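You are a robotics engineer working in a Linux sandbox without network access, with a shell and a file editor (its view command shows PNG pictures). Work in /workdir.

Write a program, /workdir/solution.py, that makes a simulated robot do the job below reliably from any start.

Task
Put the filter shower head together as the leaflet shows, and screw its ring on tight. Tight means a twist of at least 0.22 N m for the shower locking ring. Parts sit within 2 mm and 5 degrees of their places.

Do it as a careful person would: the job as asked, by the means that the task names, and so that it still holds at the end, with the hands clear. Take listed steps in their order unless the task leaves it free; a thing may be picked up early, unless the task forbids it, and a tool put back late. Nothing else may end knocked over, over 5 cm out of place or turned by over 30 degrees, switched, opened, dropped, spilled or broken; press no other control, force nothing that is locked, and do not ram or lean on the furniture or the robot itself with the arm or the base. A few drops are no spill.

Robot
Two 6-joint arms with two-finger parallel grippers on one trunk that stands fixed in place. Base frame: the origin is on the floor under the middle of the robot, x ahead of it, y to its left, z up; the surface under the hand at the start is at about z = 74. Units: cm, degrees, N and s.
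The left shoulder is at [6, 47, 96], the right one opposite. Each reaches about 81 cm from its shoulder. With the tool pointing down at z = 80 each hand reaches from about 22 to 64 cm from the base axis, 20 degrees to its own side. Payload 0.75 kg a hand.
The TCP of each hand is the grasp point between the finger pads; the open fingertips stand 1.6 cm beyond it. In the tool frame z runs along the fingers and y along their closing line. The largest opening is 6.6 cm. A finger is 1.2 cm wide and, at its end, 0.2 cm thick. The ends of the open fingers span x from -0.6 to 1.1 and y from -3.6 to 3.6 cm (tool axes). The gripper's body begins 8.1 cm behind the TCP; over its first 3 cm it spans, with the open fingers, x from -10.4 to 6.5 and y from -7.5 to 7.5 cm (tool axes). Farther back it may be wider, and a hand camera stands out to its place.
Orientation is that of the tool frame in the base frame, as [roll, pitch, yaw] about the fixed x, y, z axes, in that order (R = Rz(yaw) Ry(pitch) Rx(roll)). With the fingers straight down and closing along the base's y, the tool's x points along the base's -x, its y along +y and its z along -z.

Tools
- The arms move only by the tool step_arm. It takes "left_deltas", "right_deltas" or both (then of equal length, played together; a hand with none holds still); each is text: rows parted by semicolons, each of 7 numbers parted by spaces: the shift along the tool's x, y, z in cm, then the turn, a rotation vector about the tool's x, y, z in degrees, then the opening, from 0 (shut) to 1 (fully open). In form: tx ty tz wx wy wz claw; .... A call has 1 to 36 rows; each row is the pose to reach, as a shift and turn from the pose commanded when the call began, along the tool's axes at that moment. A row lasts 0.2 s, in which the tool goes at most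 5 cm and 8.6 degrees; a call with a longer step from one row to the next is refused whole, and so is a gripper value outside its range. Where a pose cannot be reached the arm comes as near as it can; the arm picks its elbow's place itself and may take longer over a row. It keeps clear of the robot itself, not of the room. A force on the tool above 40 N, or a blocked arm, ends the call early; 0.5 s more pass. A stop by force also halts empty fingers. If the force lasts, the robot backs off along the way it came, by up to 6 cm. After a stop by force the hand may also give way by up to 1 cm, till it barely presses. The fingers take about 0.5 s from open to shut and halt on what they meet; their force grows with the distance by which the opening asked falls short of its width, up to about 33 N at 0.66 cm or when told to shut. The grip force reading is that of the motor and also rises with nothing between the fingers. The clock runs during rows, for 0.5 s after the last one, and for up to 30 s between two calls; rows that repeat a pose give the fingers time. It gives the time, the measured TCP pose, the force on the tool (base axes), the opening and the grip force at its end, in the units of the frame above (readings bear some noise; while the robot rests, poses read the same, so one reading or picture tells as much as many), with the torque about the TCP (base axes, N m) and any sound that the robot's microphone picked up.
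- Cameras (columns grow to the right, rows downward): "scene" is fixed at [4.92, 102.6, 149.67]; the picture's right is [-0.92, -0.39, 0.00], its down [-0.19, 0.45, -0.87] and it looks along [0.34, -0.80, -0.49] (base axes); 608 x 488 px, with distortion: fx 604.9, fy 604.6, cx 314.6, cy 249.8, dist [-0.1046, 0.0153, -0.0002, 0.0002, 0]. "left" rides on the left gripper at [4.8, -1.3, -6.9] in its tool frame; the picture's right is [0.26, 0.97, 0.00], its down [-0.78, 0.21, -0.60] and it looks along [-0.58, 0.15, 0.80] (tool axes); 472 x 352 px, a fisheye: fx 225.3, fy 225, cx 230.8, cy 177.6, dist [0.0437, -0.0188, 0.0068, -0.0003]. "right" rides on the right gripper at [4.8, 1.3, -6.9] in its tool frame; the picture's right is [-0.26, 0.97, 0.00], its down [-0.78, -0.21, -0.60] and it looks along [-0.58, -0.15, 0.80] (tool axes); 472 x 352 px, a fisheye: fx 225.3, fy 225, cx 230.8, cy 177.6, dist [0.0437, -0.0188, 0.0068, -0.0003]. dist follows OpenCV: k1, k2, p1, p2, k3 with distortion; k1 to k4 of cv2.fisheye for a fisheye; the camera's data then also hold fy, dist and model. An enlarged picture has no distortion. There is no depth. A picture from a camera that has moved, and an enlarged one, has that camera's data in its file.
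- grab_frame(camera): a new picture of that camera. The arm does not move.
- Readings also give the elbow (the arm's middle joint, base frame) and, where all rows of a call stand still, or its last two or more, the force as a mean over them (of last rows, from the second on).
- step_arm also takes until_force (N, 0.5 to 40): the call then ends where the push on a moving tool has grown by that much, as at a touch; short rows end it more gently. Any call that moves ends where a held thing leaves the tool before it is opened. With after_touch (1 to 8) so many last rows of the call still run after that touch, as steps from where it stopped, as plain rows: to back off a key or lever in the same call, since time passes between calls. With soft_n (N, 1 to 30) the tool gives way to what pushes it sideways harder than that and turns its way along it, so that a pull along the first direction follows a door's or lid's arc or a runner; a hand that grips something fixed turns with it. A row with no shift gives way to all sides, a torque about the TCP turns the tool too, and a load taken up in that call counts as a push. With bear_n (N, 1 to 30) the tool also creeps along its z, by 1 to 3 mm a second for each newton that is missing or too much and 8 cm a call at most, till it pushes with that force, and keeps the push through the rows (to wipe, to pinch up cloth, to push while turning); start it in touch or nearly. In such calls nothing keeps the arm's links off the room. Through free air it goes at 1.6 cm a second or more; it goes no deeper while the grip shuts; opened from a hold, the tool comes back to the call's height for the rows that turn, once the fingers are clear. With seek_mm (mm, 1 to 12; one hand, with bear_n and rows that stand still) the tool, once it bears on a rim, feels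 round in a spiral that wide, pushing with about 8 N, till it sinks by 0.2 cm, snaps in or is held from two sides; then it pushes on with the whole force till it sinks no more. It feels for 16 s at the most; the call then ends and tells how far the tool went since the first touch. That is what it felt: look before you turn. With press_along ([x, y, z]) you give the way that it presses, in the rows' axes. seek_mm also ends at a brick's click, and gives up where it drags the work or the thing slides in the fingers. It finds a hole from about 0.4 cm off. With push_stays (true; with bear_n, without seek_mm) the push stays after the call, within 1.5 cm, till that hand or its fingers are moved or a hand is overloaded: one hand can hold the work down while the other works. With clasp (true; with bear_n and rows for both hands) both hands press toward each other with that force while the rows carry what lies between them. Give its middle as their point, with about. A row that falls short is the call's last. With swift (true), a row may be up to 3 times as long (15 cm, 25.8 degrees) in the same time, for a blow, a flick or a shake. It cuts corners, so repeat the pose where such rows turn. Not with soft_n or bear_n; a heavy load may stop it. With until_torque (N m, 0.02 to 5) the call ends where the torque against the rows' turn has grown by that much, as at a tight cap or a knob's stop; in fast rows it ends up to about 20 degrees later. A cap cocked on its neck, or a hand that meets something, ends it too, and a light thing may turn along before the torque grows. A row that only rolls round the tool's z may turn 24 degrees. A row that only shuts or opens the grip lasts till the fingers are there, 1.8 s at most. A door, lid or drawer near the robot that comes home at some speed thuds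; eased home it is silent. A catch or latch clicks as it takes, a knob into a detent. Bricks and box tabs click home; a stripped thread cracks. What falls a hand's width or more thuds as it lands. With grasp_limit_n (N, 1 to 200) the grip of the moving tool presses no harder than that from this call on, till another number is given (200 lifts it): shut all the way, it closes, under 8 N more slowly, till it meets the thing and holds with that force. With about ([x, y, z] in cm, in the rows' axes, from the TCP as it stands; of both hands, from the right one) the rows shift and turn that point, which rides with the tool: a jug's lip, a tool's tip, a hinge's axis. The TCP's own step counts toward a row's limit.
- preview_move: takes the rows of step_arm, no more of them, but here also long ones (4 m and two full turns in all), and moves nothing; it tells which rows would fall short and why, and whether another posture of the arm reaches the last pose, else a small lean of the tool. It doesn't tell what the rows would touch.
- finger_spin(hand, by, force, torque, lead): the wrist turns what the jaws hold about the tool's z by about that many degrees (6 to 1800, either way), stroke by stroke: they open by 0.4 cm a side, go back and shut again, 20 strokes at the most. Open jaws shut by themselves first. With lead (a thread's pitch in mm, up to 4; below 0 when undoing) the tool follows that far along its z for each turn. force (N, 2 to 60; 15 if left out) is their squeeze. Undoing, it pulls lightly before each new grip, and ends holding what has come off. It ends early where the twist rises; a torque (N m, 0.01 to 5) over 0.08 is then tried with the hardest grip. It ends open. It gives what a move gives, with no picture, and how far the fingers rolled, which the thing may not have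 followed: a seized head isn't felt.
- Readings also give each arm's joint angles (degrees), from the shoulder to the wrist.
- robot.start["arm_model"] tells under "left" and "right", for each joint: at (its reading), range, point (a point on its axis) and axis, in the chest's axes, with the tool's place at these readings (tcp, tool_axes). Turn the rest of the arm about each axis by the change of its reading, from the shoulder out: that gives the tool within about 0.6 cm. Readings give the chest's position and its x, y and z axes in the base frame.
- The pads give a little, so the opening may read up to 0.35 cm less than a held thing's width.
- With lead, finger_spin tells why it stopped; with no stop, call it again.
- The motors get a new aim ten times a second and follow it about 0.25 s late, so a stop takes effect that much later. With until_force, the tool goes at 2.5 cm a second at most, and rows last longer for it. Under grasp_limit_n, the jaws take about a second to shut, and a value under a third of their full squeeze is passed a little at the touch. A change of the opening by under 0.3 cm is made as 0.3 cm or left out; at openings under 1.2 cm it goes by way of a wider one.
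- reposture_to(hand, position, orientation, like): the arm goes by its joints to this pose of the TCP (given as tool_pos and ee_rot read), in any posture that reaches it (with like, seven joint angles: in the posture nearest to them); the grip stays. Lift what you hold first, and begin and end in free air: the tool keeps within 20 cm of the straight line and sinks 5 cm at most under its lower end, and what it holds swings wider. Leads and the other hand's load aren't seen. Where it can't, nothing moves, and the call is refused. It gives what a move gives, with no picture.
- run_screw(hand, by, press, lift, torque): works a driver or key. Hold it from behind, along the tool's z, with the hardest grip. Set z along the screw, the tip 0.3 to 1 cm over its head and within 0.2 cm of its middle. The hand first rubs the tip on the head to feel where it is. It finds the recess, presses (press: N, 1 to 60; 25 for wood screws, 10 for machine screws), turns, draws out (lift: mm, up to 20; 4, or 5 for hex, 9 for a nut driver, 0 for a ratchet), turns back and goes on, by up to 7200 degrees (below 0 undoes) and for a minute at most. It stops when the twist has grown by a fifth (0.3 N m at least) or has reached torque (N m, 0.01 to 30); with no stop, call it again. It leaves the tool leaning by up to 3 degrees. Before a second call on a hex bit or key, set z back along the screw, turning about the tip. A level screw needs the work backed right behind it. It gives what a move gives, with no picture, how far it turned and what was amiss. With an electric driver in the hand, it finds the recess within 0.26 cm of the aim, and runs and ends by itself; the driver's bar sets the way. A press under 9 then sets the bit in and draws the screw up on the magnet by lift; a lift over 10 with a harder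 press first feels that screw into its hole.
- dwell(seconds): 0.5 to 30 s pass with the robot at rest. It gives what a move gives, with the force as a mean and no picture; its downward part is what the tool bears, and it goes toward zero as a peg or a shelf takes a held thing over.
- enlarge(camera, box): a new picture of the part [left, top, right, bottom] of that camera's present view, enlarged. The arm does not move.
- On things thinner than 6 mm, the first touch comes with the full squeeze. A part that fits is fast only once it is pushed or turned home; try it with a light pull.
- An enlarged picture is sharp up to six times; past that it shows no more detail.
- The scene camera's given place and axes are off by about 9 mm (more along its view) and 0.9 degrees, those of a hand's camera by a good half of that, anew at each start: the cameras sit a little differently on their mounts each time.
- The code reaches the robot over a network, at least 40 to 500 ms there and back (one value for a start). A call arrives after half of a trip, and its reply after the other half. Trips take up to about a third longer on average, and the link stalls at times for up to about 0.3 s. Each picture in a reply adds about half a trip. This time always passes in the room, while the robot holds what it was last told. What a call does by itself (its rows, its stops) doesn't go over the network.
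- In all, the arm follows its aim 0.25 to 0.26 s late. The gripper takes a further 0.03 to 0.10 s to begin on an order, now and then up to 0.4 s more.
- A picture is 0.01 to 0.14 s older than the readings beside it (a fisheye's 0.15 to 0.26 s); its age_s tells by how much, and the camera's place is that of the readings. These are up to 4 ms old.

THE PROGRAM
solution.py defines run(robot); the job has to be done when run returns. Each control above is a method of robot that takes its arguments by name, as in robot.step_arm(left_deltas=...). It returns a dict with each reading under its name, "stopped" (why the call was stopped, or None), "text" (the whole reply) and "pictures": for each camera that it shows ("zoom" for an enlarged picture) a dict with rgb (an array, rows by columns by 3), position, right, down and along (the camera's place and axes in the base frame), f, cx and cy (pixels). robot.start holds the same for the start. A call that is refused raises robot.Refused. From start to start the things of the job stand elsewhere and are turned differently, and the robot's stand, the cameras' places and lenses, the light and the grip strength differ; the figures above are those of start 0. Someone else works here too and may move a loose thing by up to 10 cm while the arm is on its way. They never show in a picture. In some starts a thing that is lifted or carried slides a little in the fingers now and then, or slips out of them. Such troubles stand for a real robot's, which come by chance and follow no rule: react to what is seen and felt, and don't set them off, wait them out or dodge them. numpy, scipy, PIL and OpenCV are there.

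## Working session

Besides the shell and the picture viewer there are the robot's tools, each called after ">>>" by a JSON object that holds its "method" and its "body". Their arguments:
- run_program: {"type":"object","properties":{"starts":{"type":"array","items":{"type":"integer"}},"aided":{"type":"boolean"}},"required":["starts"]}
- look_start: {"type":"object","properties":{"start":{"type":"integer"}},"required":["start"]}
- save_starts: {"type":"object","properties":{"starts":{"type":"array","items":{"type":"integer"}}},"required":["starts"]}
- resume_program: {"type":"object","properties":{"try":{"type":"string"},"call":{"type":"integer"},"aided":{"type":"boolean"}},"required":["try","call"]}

Start 0 reads:
clock: 0.0
left_tool_pos: [39.36, 31.02, 103.84]
left_ee_rot: [179.7, -0.5, -180.0]
left_contact_force: [0.1, -0.7, 0.1]
left_torque: [0.01, 0.06, 0.0]
left_opening: 6.59
left_grip_force: 0.0
left_joint angles: [25.6, 2.5, 0.0, 91.1, 0.0, 87.0, 25.6]
left_elbow: [12.61, 43.89, 125.71]
right_tool_pos: [34.69, -7.1, 101.78]
right_ee_rot: [-179.3, -0.4, -179.8]
right_contact_force: [0.1, 0.1, -0.8]
right_torque: [0.04, -0.03, 0.01]
right_opening: 6.59
right_grip_force: 0.0
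right_joint angles: [54.3, 28.4, 0.0, 57.5, 0.0, 95.0, 54.0]
right_elbow: [17.4, -31.22, 119.61]
chest position: [0.0, 0.02, 96.0]
chest axes: [[1.0, 0.0, 0.0], [0.0, 1.0, 0.0], [0.0, 0.0, 1.0]]
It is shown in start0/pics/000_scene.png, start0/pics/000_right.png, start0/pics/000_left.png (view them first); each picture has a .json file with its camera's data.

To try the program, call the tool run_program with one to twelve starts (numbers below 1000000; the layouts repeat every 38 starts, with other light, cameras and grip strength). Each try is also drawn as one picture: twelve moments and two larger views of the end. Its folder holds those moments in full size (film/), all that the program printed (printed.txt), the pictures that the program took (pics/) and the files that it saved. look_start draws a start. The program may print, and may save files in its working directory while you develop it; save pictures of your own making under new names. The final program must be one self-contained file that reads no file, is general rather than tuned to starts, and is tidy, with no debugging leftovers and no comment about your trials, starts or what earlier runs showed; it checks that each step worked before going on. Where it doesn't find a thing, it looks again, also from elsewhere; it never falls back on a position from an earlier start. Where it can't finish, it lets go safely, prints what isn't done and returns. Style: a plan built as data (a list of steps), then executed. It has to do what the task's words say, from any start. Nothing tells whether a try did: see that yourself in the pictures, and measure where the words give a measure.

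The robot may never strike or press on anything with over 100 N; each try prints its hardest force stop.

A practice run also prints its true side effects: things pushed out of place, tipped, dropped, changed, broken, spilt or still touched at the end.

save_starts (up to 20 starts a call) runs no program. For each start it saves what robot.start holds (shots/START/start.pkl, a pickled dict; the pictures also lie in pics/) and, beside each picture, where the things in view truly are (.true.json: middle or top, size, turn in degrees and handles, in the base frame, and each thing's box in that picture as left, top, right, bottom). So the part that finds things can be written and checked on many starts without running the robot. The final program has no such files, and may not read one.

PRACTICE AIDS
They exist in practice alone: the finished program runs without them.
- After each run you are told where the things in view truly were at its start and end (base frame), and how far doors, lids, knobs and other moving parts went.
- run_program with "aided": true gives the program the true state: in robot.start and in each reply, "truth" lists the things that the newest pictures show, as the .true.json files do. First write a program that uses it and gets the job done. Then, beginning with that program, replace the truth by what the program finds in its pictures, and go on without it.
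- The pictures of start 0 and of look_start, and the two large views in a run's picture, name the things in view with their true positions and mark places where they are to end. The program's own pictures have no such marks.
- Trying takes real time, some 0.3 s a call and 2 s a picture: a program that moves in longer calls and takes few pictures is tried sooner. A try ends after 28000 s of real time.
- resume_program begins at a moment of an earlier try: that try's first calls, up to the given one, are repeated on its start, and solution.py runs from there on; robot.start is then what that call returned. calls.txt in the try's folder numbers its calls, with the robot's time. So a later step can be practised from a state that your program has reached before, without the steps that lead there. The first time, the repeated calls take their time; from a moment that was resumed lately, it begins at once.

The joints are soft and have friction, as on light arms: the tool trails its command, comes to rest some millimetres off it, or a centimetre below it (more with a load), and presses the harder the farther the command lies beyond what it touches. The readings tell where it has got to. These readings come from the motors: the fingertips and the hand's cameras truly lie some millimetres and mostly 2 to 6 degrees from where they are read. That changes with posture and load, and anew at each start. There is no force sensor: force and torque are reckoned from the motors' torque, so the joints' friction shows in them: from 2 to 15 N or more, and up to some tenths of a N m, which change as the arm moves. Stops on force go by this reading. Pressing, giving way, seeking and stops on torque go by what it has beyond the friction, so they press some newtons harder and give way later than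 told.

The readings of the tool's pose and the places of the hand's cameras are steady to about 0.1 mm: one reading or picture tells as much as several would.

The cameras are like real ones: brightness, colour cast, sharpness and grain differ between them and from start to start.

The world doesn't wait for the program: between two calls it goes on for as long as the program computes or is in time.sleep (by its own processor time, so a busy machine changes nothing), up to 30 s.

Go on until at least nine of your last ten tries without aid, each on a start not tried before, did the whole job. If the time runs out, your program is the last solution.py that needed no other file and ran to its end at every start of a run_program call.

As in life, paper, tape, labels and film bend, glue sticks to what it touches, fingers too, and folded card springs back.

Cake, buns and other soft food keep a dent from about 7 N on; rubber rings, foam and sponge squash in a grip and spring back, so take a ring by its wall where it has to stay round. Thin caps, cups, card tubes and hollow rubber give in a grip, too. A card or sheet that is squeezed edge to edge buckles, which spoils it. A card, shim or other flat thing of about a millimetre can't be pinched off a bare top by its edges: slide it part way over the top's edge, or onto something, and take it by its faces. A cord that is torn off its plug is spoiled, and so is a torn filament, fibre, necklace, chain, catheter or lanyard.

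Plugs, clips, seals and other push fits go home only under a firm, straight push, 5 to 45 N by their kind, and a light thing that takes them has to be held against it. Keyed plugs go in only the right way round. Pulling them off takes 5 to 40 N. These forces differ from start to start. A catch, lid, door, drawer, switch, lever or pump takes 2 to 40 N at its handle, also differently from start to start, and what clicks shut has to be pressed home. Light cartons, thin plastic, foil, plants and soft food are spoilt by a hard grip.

```bash
cd /workdir; ls -laR . | head -50; for f in start0/pics/*.json; do echo $f; cat $f; echo; done; nproc; free -g; python3 -c "import cv2, scipy, numpy; print(cv2.__version__, scipy.__version__, numpy.__version__)"; pip list 2>/dev/null
```

```text
.:
total 16
drwxr-xr-x  4 agent agent 4096 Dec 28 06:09 .
drwxr-xr-x 22 root  root  4096 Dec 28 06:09 ..
drwxr-xr-x  2 agent agent 4096 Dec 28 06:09 pics
drwxr-xr-x  3 agent agent 4096 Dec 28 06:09 start0

./pics:
total 8
drwxr-xr-x 2 agent agent 4096 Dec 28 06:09 .
drwxr-xr-x 4 agent agent 4096 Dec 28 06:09 ..

./start0:
total 12
drwxr-xr-x 3 agent agent 4096 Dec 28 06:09 .
drwxr-xr-x 4 agent agent 4096 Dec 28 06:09 ..
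drwxr-xr-x 2 agent agent 4096 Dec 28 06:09 pics

./start0/pics:
total 968
drwxr-xr-x 2 agent agent   4096 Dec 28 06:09 .
drwxr-xr-x 3 agent agent   4096 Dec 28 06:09 ..
-rw-r--r-- 1 agent agent    272 Jan  1  1970 000_left.json
-rw-r--r-- 1 agent agent 234578 Jan  1  1970 000_left.png
-rw-r--r-- 1 agent agent    272 Jan  1  1970 000_right.json
-rw-r--r-- 1 agent agent 246930 Jan  1  1970 000_right.png
-rw-r--r-- 1 agent agent    274 Jan  1  1970 000_scene.json
-rw-r--r-- 1 agent agent 481657 Jan  1  1970 000_scene.png
start0/pics/000_left.json
{"position": [34.62, 29.73, 110.81], "right": [-0.2565, 0.9666, 0.0065], "down": [0.7808, 0.2032, 0.5907], "along": [0.5696, 0.1566, -0.8068], "f": 225.3, "cx": 230.8, "cy": 177.6, "fy": 225.0, "dist": [0.0437, -0.0188, 0.0068, -0.0003], "model": "fisheye", "age_s": 0.18}
start0/pics/000_right.json
{"position": [29.99, -5.76, 108.73], "right": [0.253, 0.9674, -0.0139], "down": [0.7809, -0.1957, 0.5933], "along": [0.5711, -0.161, -0.805], "f": 225.3, "cx": 230.8, "cy": 177.6, "fy": 225.0, "dist": [0.0437, -0.0188, 0.0068, -0.0003], "model": "fisheye", "age_s": 0.199}
start0/pics/000_scene.json
{"position": [4.92, 102.6, 149.67], "right": [-0.921, -0.3895, 0.0], "down": [-0.1912, 0.4521, -0.8713], "along": [0.3394, -0.8024, -0.4908], "f": 604.9, "cx": 314.6, "cy": 249.8, "fy": 604.6, "dist": [-0.1046, 0.0153, -0.0002, 0.0002, 0], "model": "radial", "age_s": 0.027}
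2
               total        used        free      shared  buff/cache   available
Mem:               3           0           3           0           0           3
Swap:              0           0           0
4.12.0 1.16.1 2.3.5
```

View /workdir/start0/pics/000_scene.png

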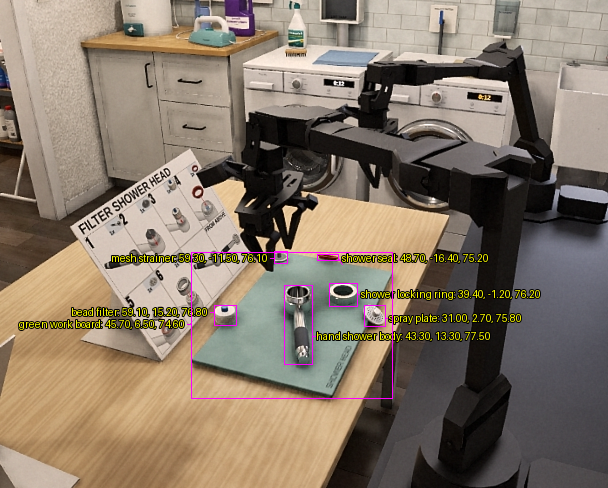

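View /workdir/start0/pics/000_right.png

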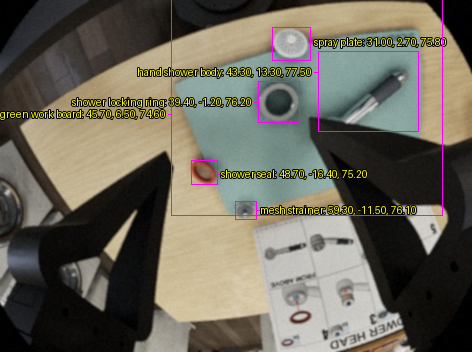

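View /workdir/start0/pics/000_left.png

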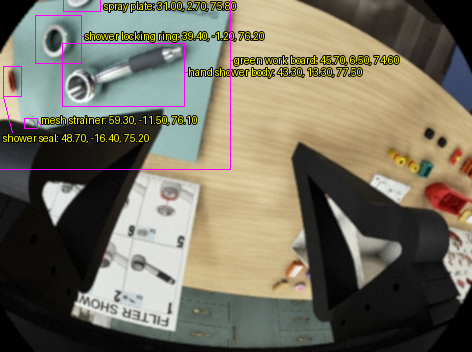

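>>> {"method": "save_starts", "body": {"starts": [0,1,2,3,4,5,6,7,8,9,10,11,12,13,14,15,16,17,18,19]}}

```text
shots/0: start.pkl, pics/000_scene.true.json, pics/000_right.true.json, pics/000_left.true.json
shots/1: start.pkl, pics/000_scene.true.json, pics/000_right.true.json, pics/000_left.true.json
shots/2: start.pkl, pics/000_scene.true.json, pics/000_right.true.json, pics/000_left.true.json
shots/3: start.pkl, pics/000_scene.true.json, pics/000_right.true.json, pics/000_left.true.json
shots/4: start.pkl, pics/000_scene.true.json, pics/000_right.true.json, pics/000_left.true.json
shots/5: start.pkl, pics/000_scene.true.json, pics/000_right.true.json, pics/000_left.true.json
shots/6: start.pkl, pics/000_scene.true.json, pics/000_right.true.json, pics/000_left.true.json
shots/7: start.pkl, pics/000_scene.true.json, pics/000_right.true.json, pics/000_left.true.json
shots/8: start.pkl, pics/000_scene.true.json, pics/000_right.true.json, pics/000_left.true.json
shots/9: start.pkl, pics/000_scene.true.json, pics/000_right.true.json, pics/000_left.true.json
shots/10: start.pkl, pics/000_scene.true.json, pics/000_right.true.json, pics/000_left.true.json
shots/11: start.pkl, pics/000_scene.true.json, pics/000_right.true.json, pics/000_left.true.json
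shots/12: start.pkl, pics/000_scene.true.json, pics/000_right.true.json, pics/000_left.true.json
shots/13: start.pkl, pics/000_scene.true.json, pics/000_right.true.json, pics/000_left.true.json
shots/14: start.pkl, pics/000_scene.true.json, pics/000_right.true.json, pics/000_left.true.json
shots/15: start.pkl, pics/000_scene.true.json, pics/000_right.true.json, pics/000_left.true.json
shots/16: start.pkl, pics/000_scene.true.json, pics/000_right.true.json, pics/000_left.true.json
shots/17: start.pkl, pics/000_scene.true.json, pics/000_right.true.json, pics/000_left.true.json
shots/18: start.pkl, pics/000_scene.true.json, pics/000_right.true.json, pics/000_left.true.json
shots/19: start.pkl, pics/000_scene.true.json, pics/000_right.true.json, pics/000_left.true.json
```

```bash
cd /workdir; cat > solution.py <<'EOF'
import pickle, numpy as np
from PIL import Image
def run(robot):
    s = robot.start
    for k,v in s.items():
        if k!='pictures': print(k, v)
    for name,box in [('a',[60,140,260,370]),('b',[60,200,160,300]),('c',[130,150,230,250]),('d',[110,250,210,350]),('e',[160,200,260,300]),('f',[270,270,370,370]),('g',[200,280,260,340]),('h',[260,230,350,290]),('i',[320,270,400,340])]:
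        r = robot.enlarge(camera='scene', box=box)
        print(r['text'])
        p = r['pictures']['zoom']
        print({k:v for k,v in p.items() if k!='rgb'}, p['rgb'].shape)
        Image.fromarray(p['rgb']).save(f'z_{name}.png')
EOF
```

```text
(no output)
```

>>> {"method": "run_program", "body": {"starts": [0], "aided": true}}

```text
start 0: the program ran to its end; ended at 8 s after 9 calls; force stops 0; side effects: none; picture: runs/002_start0/film.png
truly, at the start (base frame, cm): hand shower body middle [43.3, 13.3, 77.5], turned -63.0 degrees; mesh strainer middle [59.3, -11.5, 76.1], turned -22.0 degrees; bead filter middle [59.1, 15.2, 76.8], turned 38.0 degrees; shower seal middle [48.7, -16.4, 75.2], turned 2.0 degrees; spray plate middle [31.0, 2.7, 75.8], turned 147.0 degrees; shower locking ring middle [39.4, -1.2, 76.2], turned -88.0 degrees; green work board middle [45.7, 6.5, 74.6], turned -88.0 degrees
truly, at the end (base frame, cm): hand shower body middle [43.3, 13.3, 77.5], turned -63.0 degrees; mesh strainer middle [59.3, -11.5, 76.1], turned -22.0 degrees; bead filter middle [59.1, 15.2, 76.8], turned 38.0 degrees; shower seal middle [48.7, -16.4, 75.2], turned 2.0 degrees; spray plate middle [31.0, 2.7, 75.8], turned 147.0 degrees; shower locking ring middle [39.4, -1.2, 76.2], turned -88.0 degrees; green work board middle [45.7, 6.5, 74.6], turned -88.0 degrees
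12,  0.4521, -0.8713]), 'along': array([ 0.3394, -0.8024, -0.4908]), 'f': 1249.5, 'cx': 629.7, 'cy': 232.0, 'age_s': 0.033} (486, 608, 3)
4.76 times; it has an f, cx and cy of its own
{'position': array([  4.92, 102.6 , 149.67]), 'right': array([-0.921 , -0.3895,  0.    ]), 'down': array([-0.1912,  0.4521, -0.8713]), 'along': array([ 0.3394, -0.8024, -0.4908]), 'f': 2882.0, 'cx': 1293.6, 'cy': 242.1, 'age_s': 0.031} (486, 608, 3)
4.80 times; it has an f, cx and cy of its own
{'position': array([  4.92, 102.6 , 149.67]), 'right': array([-0.921 , -0.3895,  0.    ]), 'down': array([-0.1912,  0.4521, -0.8713]), 'along': array([ 0.3394, -0.8024, -0.4908]), 'f': 2904.4, 'cx': 956.5, 'cy': 485.4, 'age_s': 0.049} (486, 608, 3)
4.78 times; it has an f, cx and cy of its own
{'position': array([  4.92, 102.6 , 149.67]), 'right': array([-0.921 , -0.3895,  0.    ]), 'down': array([-0.1912,  0.4521, -0.8713]), 'along': array([ 0.3394, -0.8024, -0.4908]), 'f': 2894.4, 'cx': 1052.1, 'cy': -0.9, 'age_s': 0.047} (486, 608, 3)
4.82 times; it has an f, cx and cy of its own
{'position': array([  4.92, 102.6 , 149.67]), 'right': array([-0.921 , -0.3895,  0.    ]), 'down': array([-0.1912,  0.4521, -0.8713]), 'along': array([ 0.3394, -0.8024, -0.4908]), 'f': 2917.0, 'cx': 811.4, 'cy': 242.1, 'age_s': 0.048} (486, 608, 3)
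4.83 times; it has an f, cx and cy of its own
{'position': array([  4.92, 102.6 , 149.67]), 'right': array([-0.921 , -0.3895,  0.    ]), 'down': array([-0.1912,  0.4521, -0.8713]), 'along': array([ 0.3394, -0.8024, -0.4908]), 'f': 2924.6, 'cx': 277.7, 'cy': -97.9, 'age_s': 0.033} (486, 608, 3)
8.03 times; it has an f, cx and cy of its own
{'position': array([  4.92, 102.6 , 149.67]), 'right': array([-0.921 , -0.3895,  0.    ]), 'down': array([-0.1912,  0.4521, -0.8713]), 'along': array([ 0.3394, -0.8024, -0.4908]), 'f': 4858.9, 'cx': 986.7, 'cy': -243.0, 'age_s': 0.048} (486, 608, 3)
6.75 times; it has an f, cx and cy of its own
{'position': array([  4.92, 102.6 , 149.67]), 'right': array([-0.921 , -0.3895,  0.    ]), 'down': array([-0.1912,  0.4521, -0.8713]), 'along': array([ 0.3394, -0.8024, -0.4908]), 'f': 4082.6, 'cx': 368.9, 'cy': 173.9, 'age_s': 0.049} (486, 608, 3)
6.91 times; it has an f, cx and cy of its own
{'position': array([  4.92, 102.6 , 149.67]), 'right': array([-0.921 , -0.3895,  0.    ]), 'down': array([-0.1912,  0.4521, -0.8713]), 'along': array([ 0.3394, -0.8024, -0.4908]), 'f': 4181.2, 'cx': -11.4, 'cy': -140.0, 'age_s': 0.03} (486, 608, 3)
```

```bash
cd /workdir; ls -R runs | head -60; head -c 9000 runs/002_start0/printed.txt; cat shots/0/pics/000_scene.true.json; cat runs/002_start0/calls.txt
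```

```text
runs:
002_start0

runs/002_start0:
calls.txt
film
film.png
pics
printed.txt
solution.py
z_a.png
z_b.png
z_c.png
z_d.png
z_e.png
z_f.png
z_g.png
z_h.png
z_i.png

runs/002_start0/film:
00_0s.png
01_0s.png
02_0s.png
03_5s.png
04_5s.png
05_5s.png
06_5s.png
07_5s.png
08_5s.png
09_8s.png
10_8s.png
11_8s.png

runs/002_start0/pics:
000_left.json
000_left.png
000_right.json
000_right.png
000_scene.json
000_scene.png
001_zoom.json
001_zoom.png
002_zoom.json
002_zoom.png
003_zoom.json
003_zoom.png
004_zoom.json
004_zoom.png
005_zoom.json
005_zoom.png
006_zoom.json
006_zoom.png
007_zoom.json
007_zoom.png
009_zoom.json
009_zoom.png
010_zoom.json
010_zoom.png
stopped None
text clock: 0.0
left_tool_pos: [39.36, 31.02, 103.84]
left_ee_rot: [179.7, -0.5, -180.0]
left_contact_force: [0.1, -0.7, 0.1]
left_torque: [0.01, 0.06, 0.0]
left_opening: 6.59
left_grip_force: 0.0
left_joint angles: [25.6, 2.5, 0.0, 91.1, 0.0, 87.0, 25.6]
left_elbow: [12.61, 43.89, 125.71]
right_tool_pos: [34.69, -7.1, 101.78]
right_ee_rot: [-179.3, -0.4, -179.8]
right_contact_force: [0.1, 0.1, -0.8]
right_torque: [0.04, -0.03, 0.01]
right_opening: 6.59
right_grip_force: 0.0
right_joint angles: [54.3, 28.4, 0.0, 57.5, 0.0, 95.0, 54.0]
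right_elbow: [17.4, -31.22, 119.61]
chest position: [0.0, 0.02, 96.0]
chest axes: [[1.0, 0.0, 0.0], [0.0, 1.0, 0.0], [0.0, 0.0, 1.0]]
clock 0.0
left_tool_pos [39.36, 31.02, 103.84]
left_ee_rot [179.7, -0.5, -180.0]
left_contact_force [0.1, -0.7, 0.1]
left_torque [0.01, 0.06, 0.0]
left_opening 6.59
left_grip_force 0.0
left_joint angles [25.6, 2.5, 0.0, 91.1, 0.0, 87.0, 25.6]
left_elbow [12.61, 43.89, 125.71]
right_tool_pos [34.69, -7.1, 101.78]
right_ee_rot [-179.3, -0.4, -179.8]
right_contact_force [0.1, 0.1, -0.8]
right_torque [0.04, -0.03, 0.01]
right_opening 6.59
right_grip_force 0.0
right_joint angles [54.3, 28.4, 0.0, 57.5, 0.0, 95.0, 54.0]
right_elbow [17.4, -31.22, 119.61]
chest position [0.0, 0.02, 96.0]
chest axes [[1.0, 0.0, 0.0], [0.0, 1.0, 0.0], [0.0, 0.0, 1.0]]
truth [{'name': 'hand shower body', 'centre': [43.3, 13.3, 77.5], 'size': [20.8, 5.6, 4.6], 'yaw': -63.0, 'tilt': 0, 'foot_top_z': [75.2, 79.8]}, {'name': 'mesh strainer', 'centre': [59.3, -11.5, 76.1], 'size': [4.2, 4.2, 1.9], 'yaw': -22.0, 'tilt': 0, 'foot_top_z': [75.2, 77.1]}, {'name': 'bead filter', 'centre': [59.1, 15.2, 76.8], 'size': [4.2, 4.2, 3.2], 'yaw': 38.0, 'tilt': 0, 'foot_top_z': [75.2, 78.4]}, {'name': 'shower seal', 'centre': [48.7, -16.4, 75.2], 'size': [4.9, 4.9, 0.8], 'yaw': 2.0, 'tilt': 25, 'foot_top_z': [73.8, 76.6]}, {'name': 'spray plate', 'centre': [31.0, 2.7, 75.8], 'size': [5.1, 5.1, 1.8], 'yaw': 147.0, 'tilt': 33, 'foot_top_z': [73.1, 78.4]}, {'name': 'shower locking ring', 'centre': [39.4, -1.2, 76.2], 'size': [5.7, 5.7, 2.0], 'yaw': -88.0, 'tilt': 0, 'foot_top_z': [75.2, 77.1]}, {'name': 'green work board', 'centre': [45.7, 6.5, 74.6], 'size': [44.0, 28.0, 1.2], 'yaw': -88.0, 'tilt': 0, 'foot_top_z': [74.0, 75.2]}]
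arm_model {'left': {'at': [25.63, 2.52, 0.0, 91.1, -0.03, 87.0, 25.63], 'range': [[-175.0, 175.0], [-104.0, 70.0], [0.0, 0.0], [2.0, 178.0], [-175.0, 175.0], [-105.0, 126.0], [-175.0, 175.0]], 'point': [[6.0, 47.0, -4.8], [6.0, 47.0, 0.0], [6.0, 47.0, 0.0], [12.56, 43.85, 29.71], [30.55, 35.22, 28.44], [39.55, 30.9, 27.81], [39.45, 30.96, 17.34]], 'axis': [[0.0, 0.0, -1.0], [0.4326, 0.9016, 0.0], [0.0, 0.0, 0.0], [0.4326, 0.9016, 0.0], [-0.8998, 0.4317, 0.0632], [0.4326, 0.9016, 0.0006], [0.0095, -0.0052, 0.9999]], 'slides': [False, False, False, False, False, False, False], 'tcp': [39.37, 31.01, 7.84], 'tool_axes': [[-1.0, -0.0008, 0.0087], [-0.0007, 1.0, 0.0052], [-0.0087, 0.0052, -0.9999]]}, 'right': {'at': [54.28, 28.38, 0.0, 57.46, 0.01, 94.98, 54.03], 'range': [[-175.0, 175.0], [-104.0, 70.0], [0.0, 0.0], [2.0, 178.0], [-175.0, 175.0], [-105.0, 126.0], [-175.0, 175.0]], 'point': [[6.0, -47.0, -4.81], [6.0, -47.0, 0.0], [6.0, -47.0, 0.0], [17.38, -31.17, 23.56], [29.03, -14.97, 25.02], [34.85, -6.88, 25.74], [34.76, -7.0, 15.27]], 'axis': [[0.0, 0.0, 1.0], [-0.8119, 0.5838, 0.0], [0.0, 0.0, 0.0], [-0.8119, 0.5838, 0.0], [0.5823, 0.8097, 0.0725], [-0.8119, 0.5838, 0.0001], [-0.0084, -0.0115, -0.9999]], 'slides': [False, False, False, False, False, False, False], 'tcp': [34.69, -7.11, 5.77], 'tool_axes': [[-1.0, -0.0035, 0.0077], [-0.0036, 0.9999, -0.0115], [-0.0076, -0.0115, -0.9999]]}}
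2.07 times; it has an f, cx and cy of its own
{'position': array([  4.92, 102.6 , 149.67]), 'right': array([-0.921 , -0.3895,  0.    ]), 'down': array([-0.1912,  0.4521, -0.8713]), 'along': array([ 0.3394, -0.8024, -0.4908]), 'f': 1249.5, 'cx': 629.7, 'cy': 232.0, 'age_s': 0.033} (486, 608, 3)
4.76 times; it has an f, cx and cy of its own
{'position': array([  4.92, 102.6 , 149.67]), 'right': array([-0.921 , -0.3895,  0.    ]), 'down': array([-0.1912,  0.4521, -0.8713]), 'along': array([ 0.3394, -0.8024, -0.4908]), 'f': 2882.0, 'cx': 1293.6, 'cy': 242.1, 'age_s': 0.031} (486, 608, 3)
4.80 times; it has an f, cx and cy of its own
{'position': array([  4.92, 102.6 , 149.67]), 'right': array([-0.921 , -0.3895,  0.    ]), 'down': array([-0.1912,  0.4521, -0.8713]), 'along': array([ 0.3394, -0.8024, -0.4908]), 'f': 2904.4, 'cx': 956.5, 'cy': 485.4, 'age_s': 0.049} (486, 608, 3)
4.78 times; it has an f, cx and cy of its own
{'position': array([  4.92, 102.6 , 149.67]), 'right': array([-0.921 , -0.3895,  0.    ]), 'down': array([-0.1912,  0.4521, -0.8713]), 'along': array([ 0.3394, -0.8024, -0.4908]), 'f': 2894.4, 'cx': 1052.1, 'cy': -0.9, 'age_s': 0.047} (486, 608, 3)
4.82 times; it has an f, cx and cy of its own
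{'position': array([  4.92, 102.6 , 149.67]), 'right': array([-0.921 , -0.3895,  0.    ]), 'down': array([-0.1912,  0.4521, -0.8713]), 'along': array([ 0.3394, -0.8024, -0.4908]), 'f': 2917.0, 'cx': 811.4, 'cy': 242.1, 'age_s': 0.048} (486, 608, 3)
4.83 times; it has an f, cx and cy of its own
{'position': array([  4.92, 102.6 , 149.67]), 'right': array([-0.921 , -0.3895,  0.    ]), 'down': array([-0.1912,  0.4521, -0.8713]), 'along': array([ 0.3394, -0.8024, -0.4908]), 'f': 2924.6, 'cx': 277.7, 'cy': -97.9, 'age_s': 0.033} (486, 608, 3)
8.03 times; it has an f, cx and cy of its own
{'position': array([  4.92, 102.6 , 149.67]), 'right': array([-0.921 , -0.3895,  0.    ]), 'down': array([-0.1912,  0.4521, -0.8713]), 'along': array([ 0.3394, -0.8024, -0.4908]), 'f': 4858.9, 'cx': 986.7, 'cy': -243.0, 'age_s': 0.048} (486, 608, 3)
6.75 times; it has an f, cx and cy of its own
{'position': array([  4.92, 102.6 , 149.67]), 'right': array([-0.921 , -0.3895,  0.    ]), 'down': array([-0.1912,  0.4521, -0.8713]), 'along': array([ 0.3394, -0.8024, -0.4908]), 'f': 4082.6, 'cx': 368.9, 'cy': 173.9, 'age_s': 0.049} (486, 608, 3)
6.91 times; it has an f, cx and cy of its own
{'position': array([  4.92, 102.6 , 149.67]), 'right': array([-0.921 , -0.3895,  0.    ]), 'down': array([-0.1912,  0.4521, -0.8713]), 'along': array([ 0.3394, -0.8024, -0.4908]), 'f': 4181.2, 'cx': -11.4, 'cy': -140.0, 'age_s': 0.03} (486, 608, 3)
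{"time_s": 0.0, "things": [{"name": "hand shower body", "centre": [43.3, 13.3, 77.5], "size": [20.8, 5.6, 4.6], "yaw": -63.0, "tilt": 0, "foot_top_z": [75.2, 79.8], "box": [284, 285, 312, 364]}, {"name": "mesh strainer", "centre": [59.3, -11.5, 76.1], "size": [4.2, 4.2, 1.9], "yaw": -22.0, "tilt": 0, "foot_top_z": [75.2, 77.1], "box": [274, 251, 287, 263]}, {"name": "bead filter", "centre": [59.1, 15.2, 76.8], "size": [4.2, 4.2, 3.2], "yaw": 38.0, "tilt": 0, "foot_top_z": [75.2, 78.4], "box": [214, 305, 236, 325]}, {"name": "shower seal", "centre": [48.7, -16.4, 75.2], "size": [4.9, 4.9, 0.8], "yaw": 2.0, "tilt": 25, "foot_top_z": [73.8, 76.6], "box": [317, 254, 338, 260]}, {"name": "spray plate", "centre": [31.0, 2.7, 75.8], "size": [5.1, 5.1, 1.8], "yaw": 147.0, "tilt": 33, "foot_top_z": [73.1, 78.4], "box": [364, 305, 385, 326]}, {"name": "shower locking ring", "centre": [39.4, -1.2, 76.2], "size": [5.7, 5.7, 2.0], "yaw": -88.0, "tilt": 0, "foot_top_z": [75.2, 77.1], "box": [329, 283, 357, 306]}, {"name": "green work board", "centre": [45.7, 6.5, 74.6], "size": [44.0, 28.0, 1.2], "yaw": -88.0, "tilt": 0, "foot_top_z": [74.0, 75.2], "box": [191, 252, 392, 398]}]}1 0.2 s enlarge
2 1.0 s enlarge
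3 1.9 s enlarge
4 2.7 s enlarge
5 3.5 s enlarge
6 4.3 s enlarge
7 5.2 s enlarge
8 6.2 s enlarge
9 7.1 s enlarge
```

View /workdir/runs/002_start0/film.png

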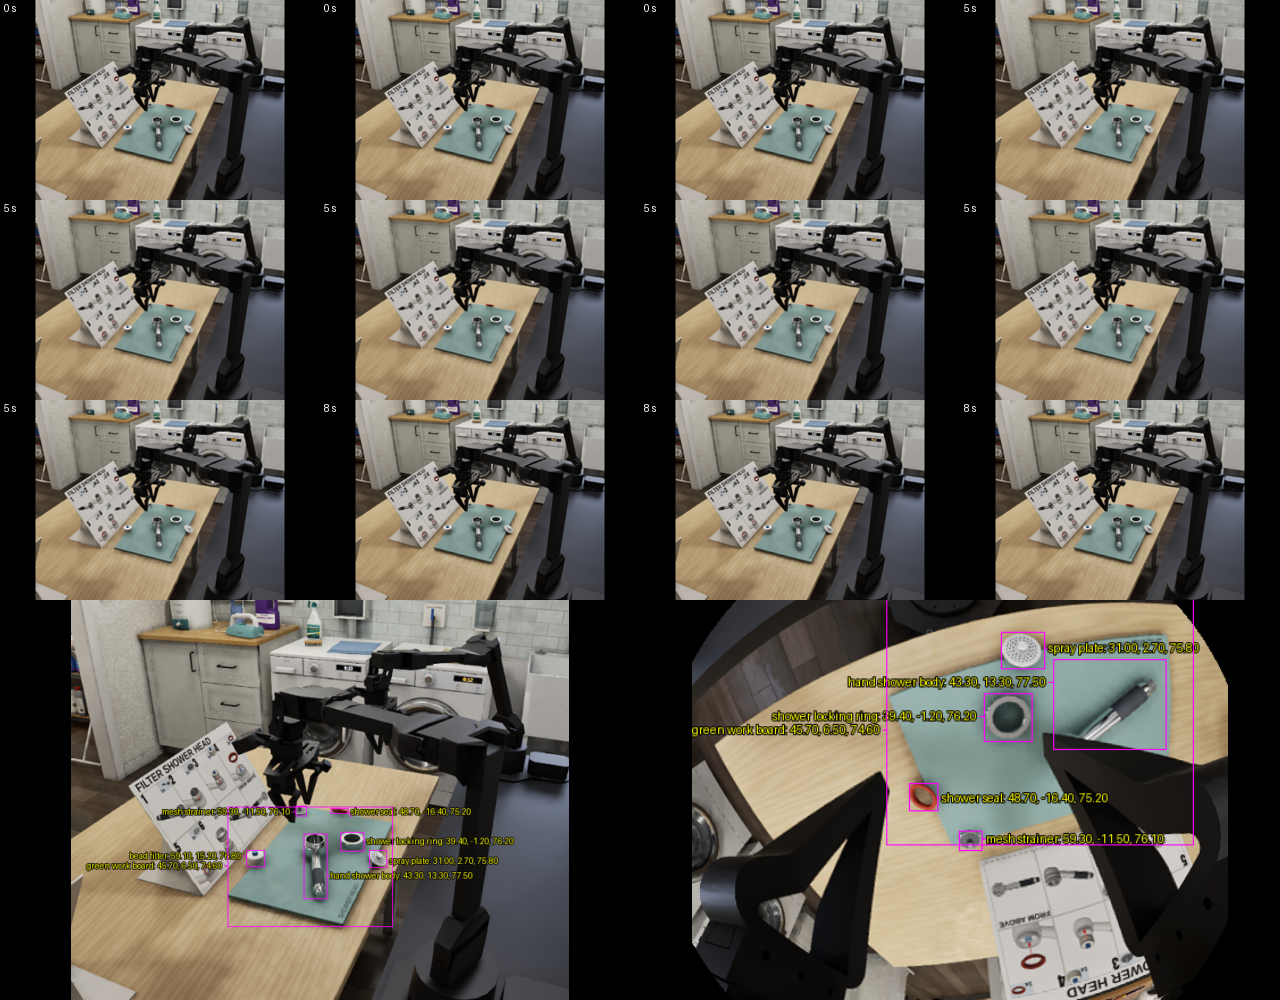

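```bash
cd /workdir; cat > mont.py <<'EOF'
import sys
from PIL import Image, ImageDraw
def mont(files, out, cols=3, scale=1.0, label=True):
    ims=[Image.open(f).convert('RGB') for f in files]
    w=max(i.width for i in ims); h=max(i.height for i in ims)
    w=int(w*scale);h=int(h*scale)
    rows=(len(ims)+cols-1)//cols
    M=Image.new('RGB',(w*cols,h*rows))
    for k,i in enumerate(ims):
        i=i.resize((int(i.width*scale),int(i.height*scale)),Image.LANCZOS)
        if label: ImageDraw.Draw(i).text((2,2),'/'.join(files[k].split('/')[-3:])[-40:],fill=(255,255,0))
        M.paste(i,((k%cols)*w,(k//cols)*h))
    M.save(out)
if __name__=='__main__':
    mont(sys.argv[4:],sys.argv[1],int(sys.argv[2]),float(sys.argv[3]))
EOF
python3 mont.py /tmp/m1.png 3 1 runs/002_start0/z_[a-f].png; python3 mont.py /tmp/m2.png 3 1 runs/002_start0/z_[g-i].png
```

```text
(no output)
```

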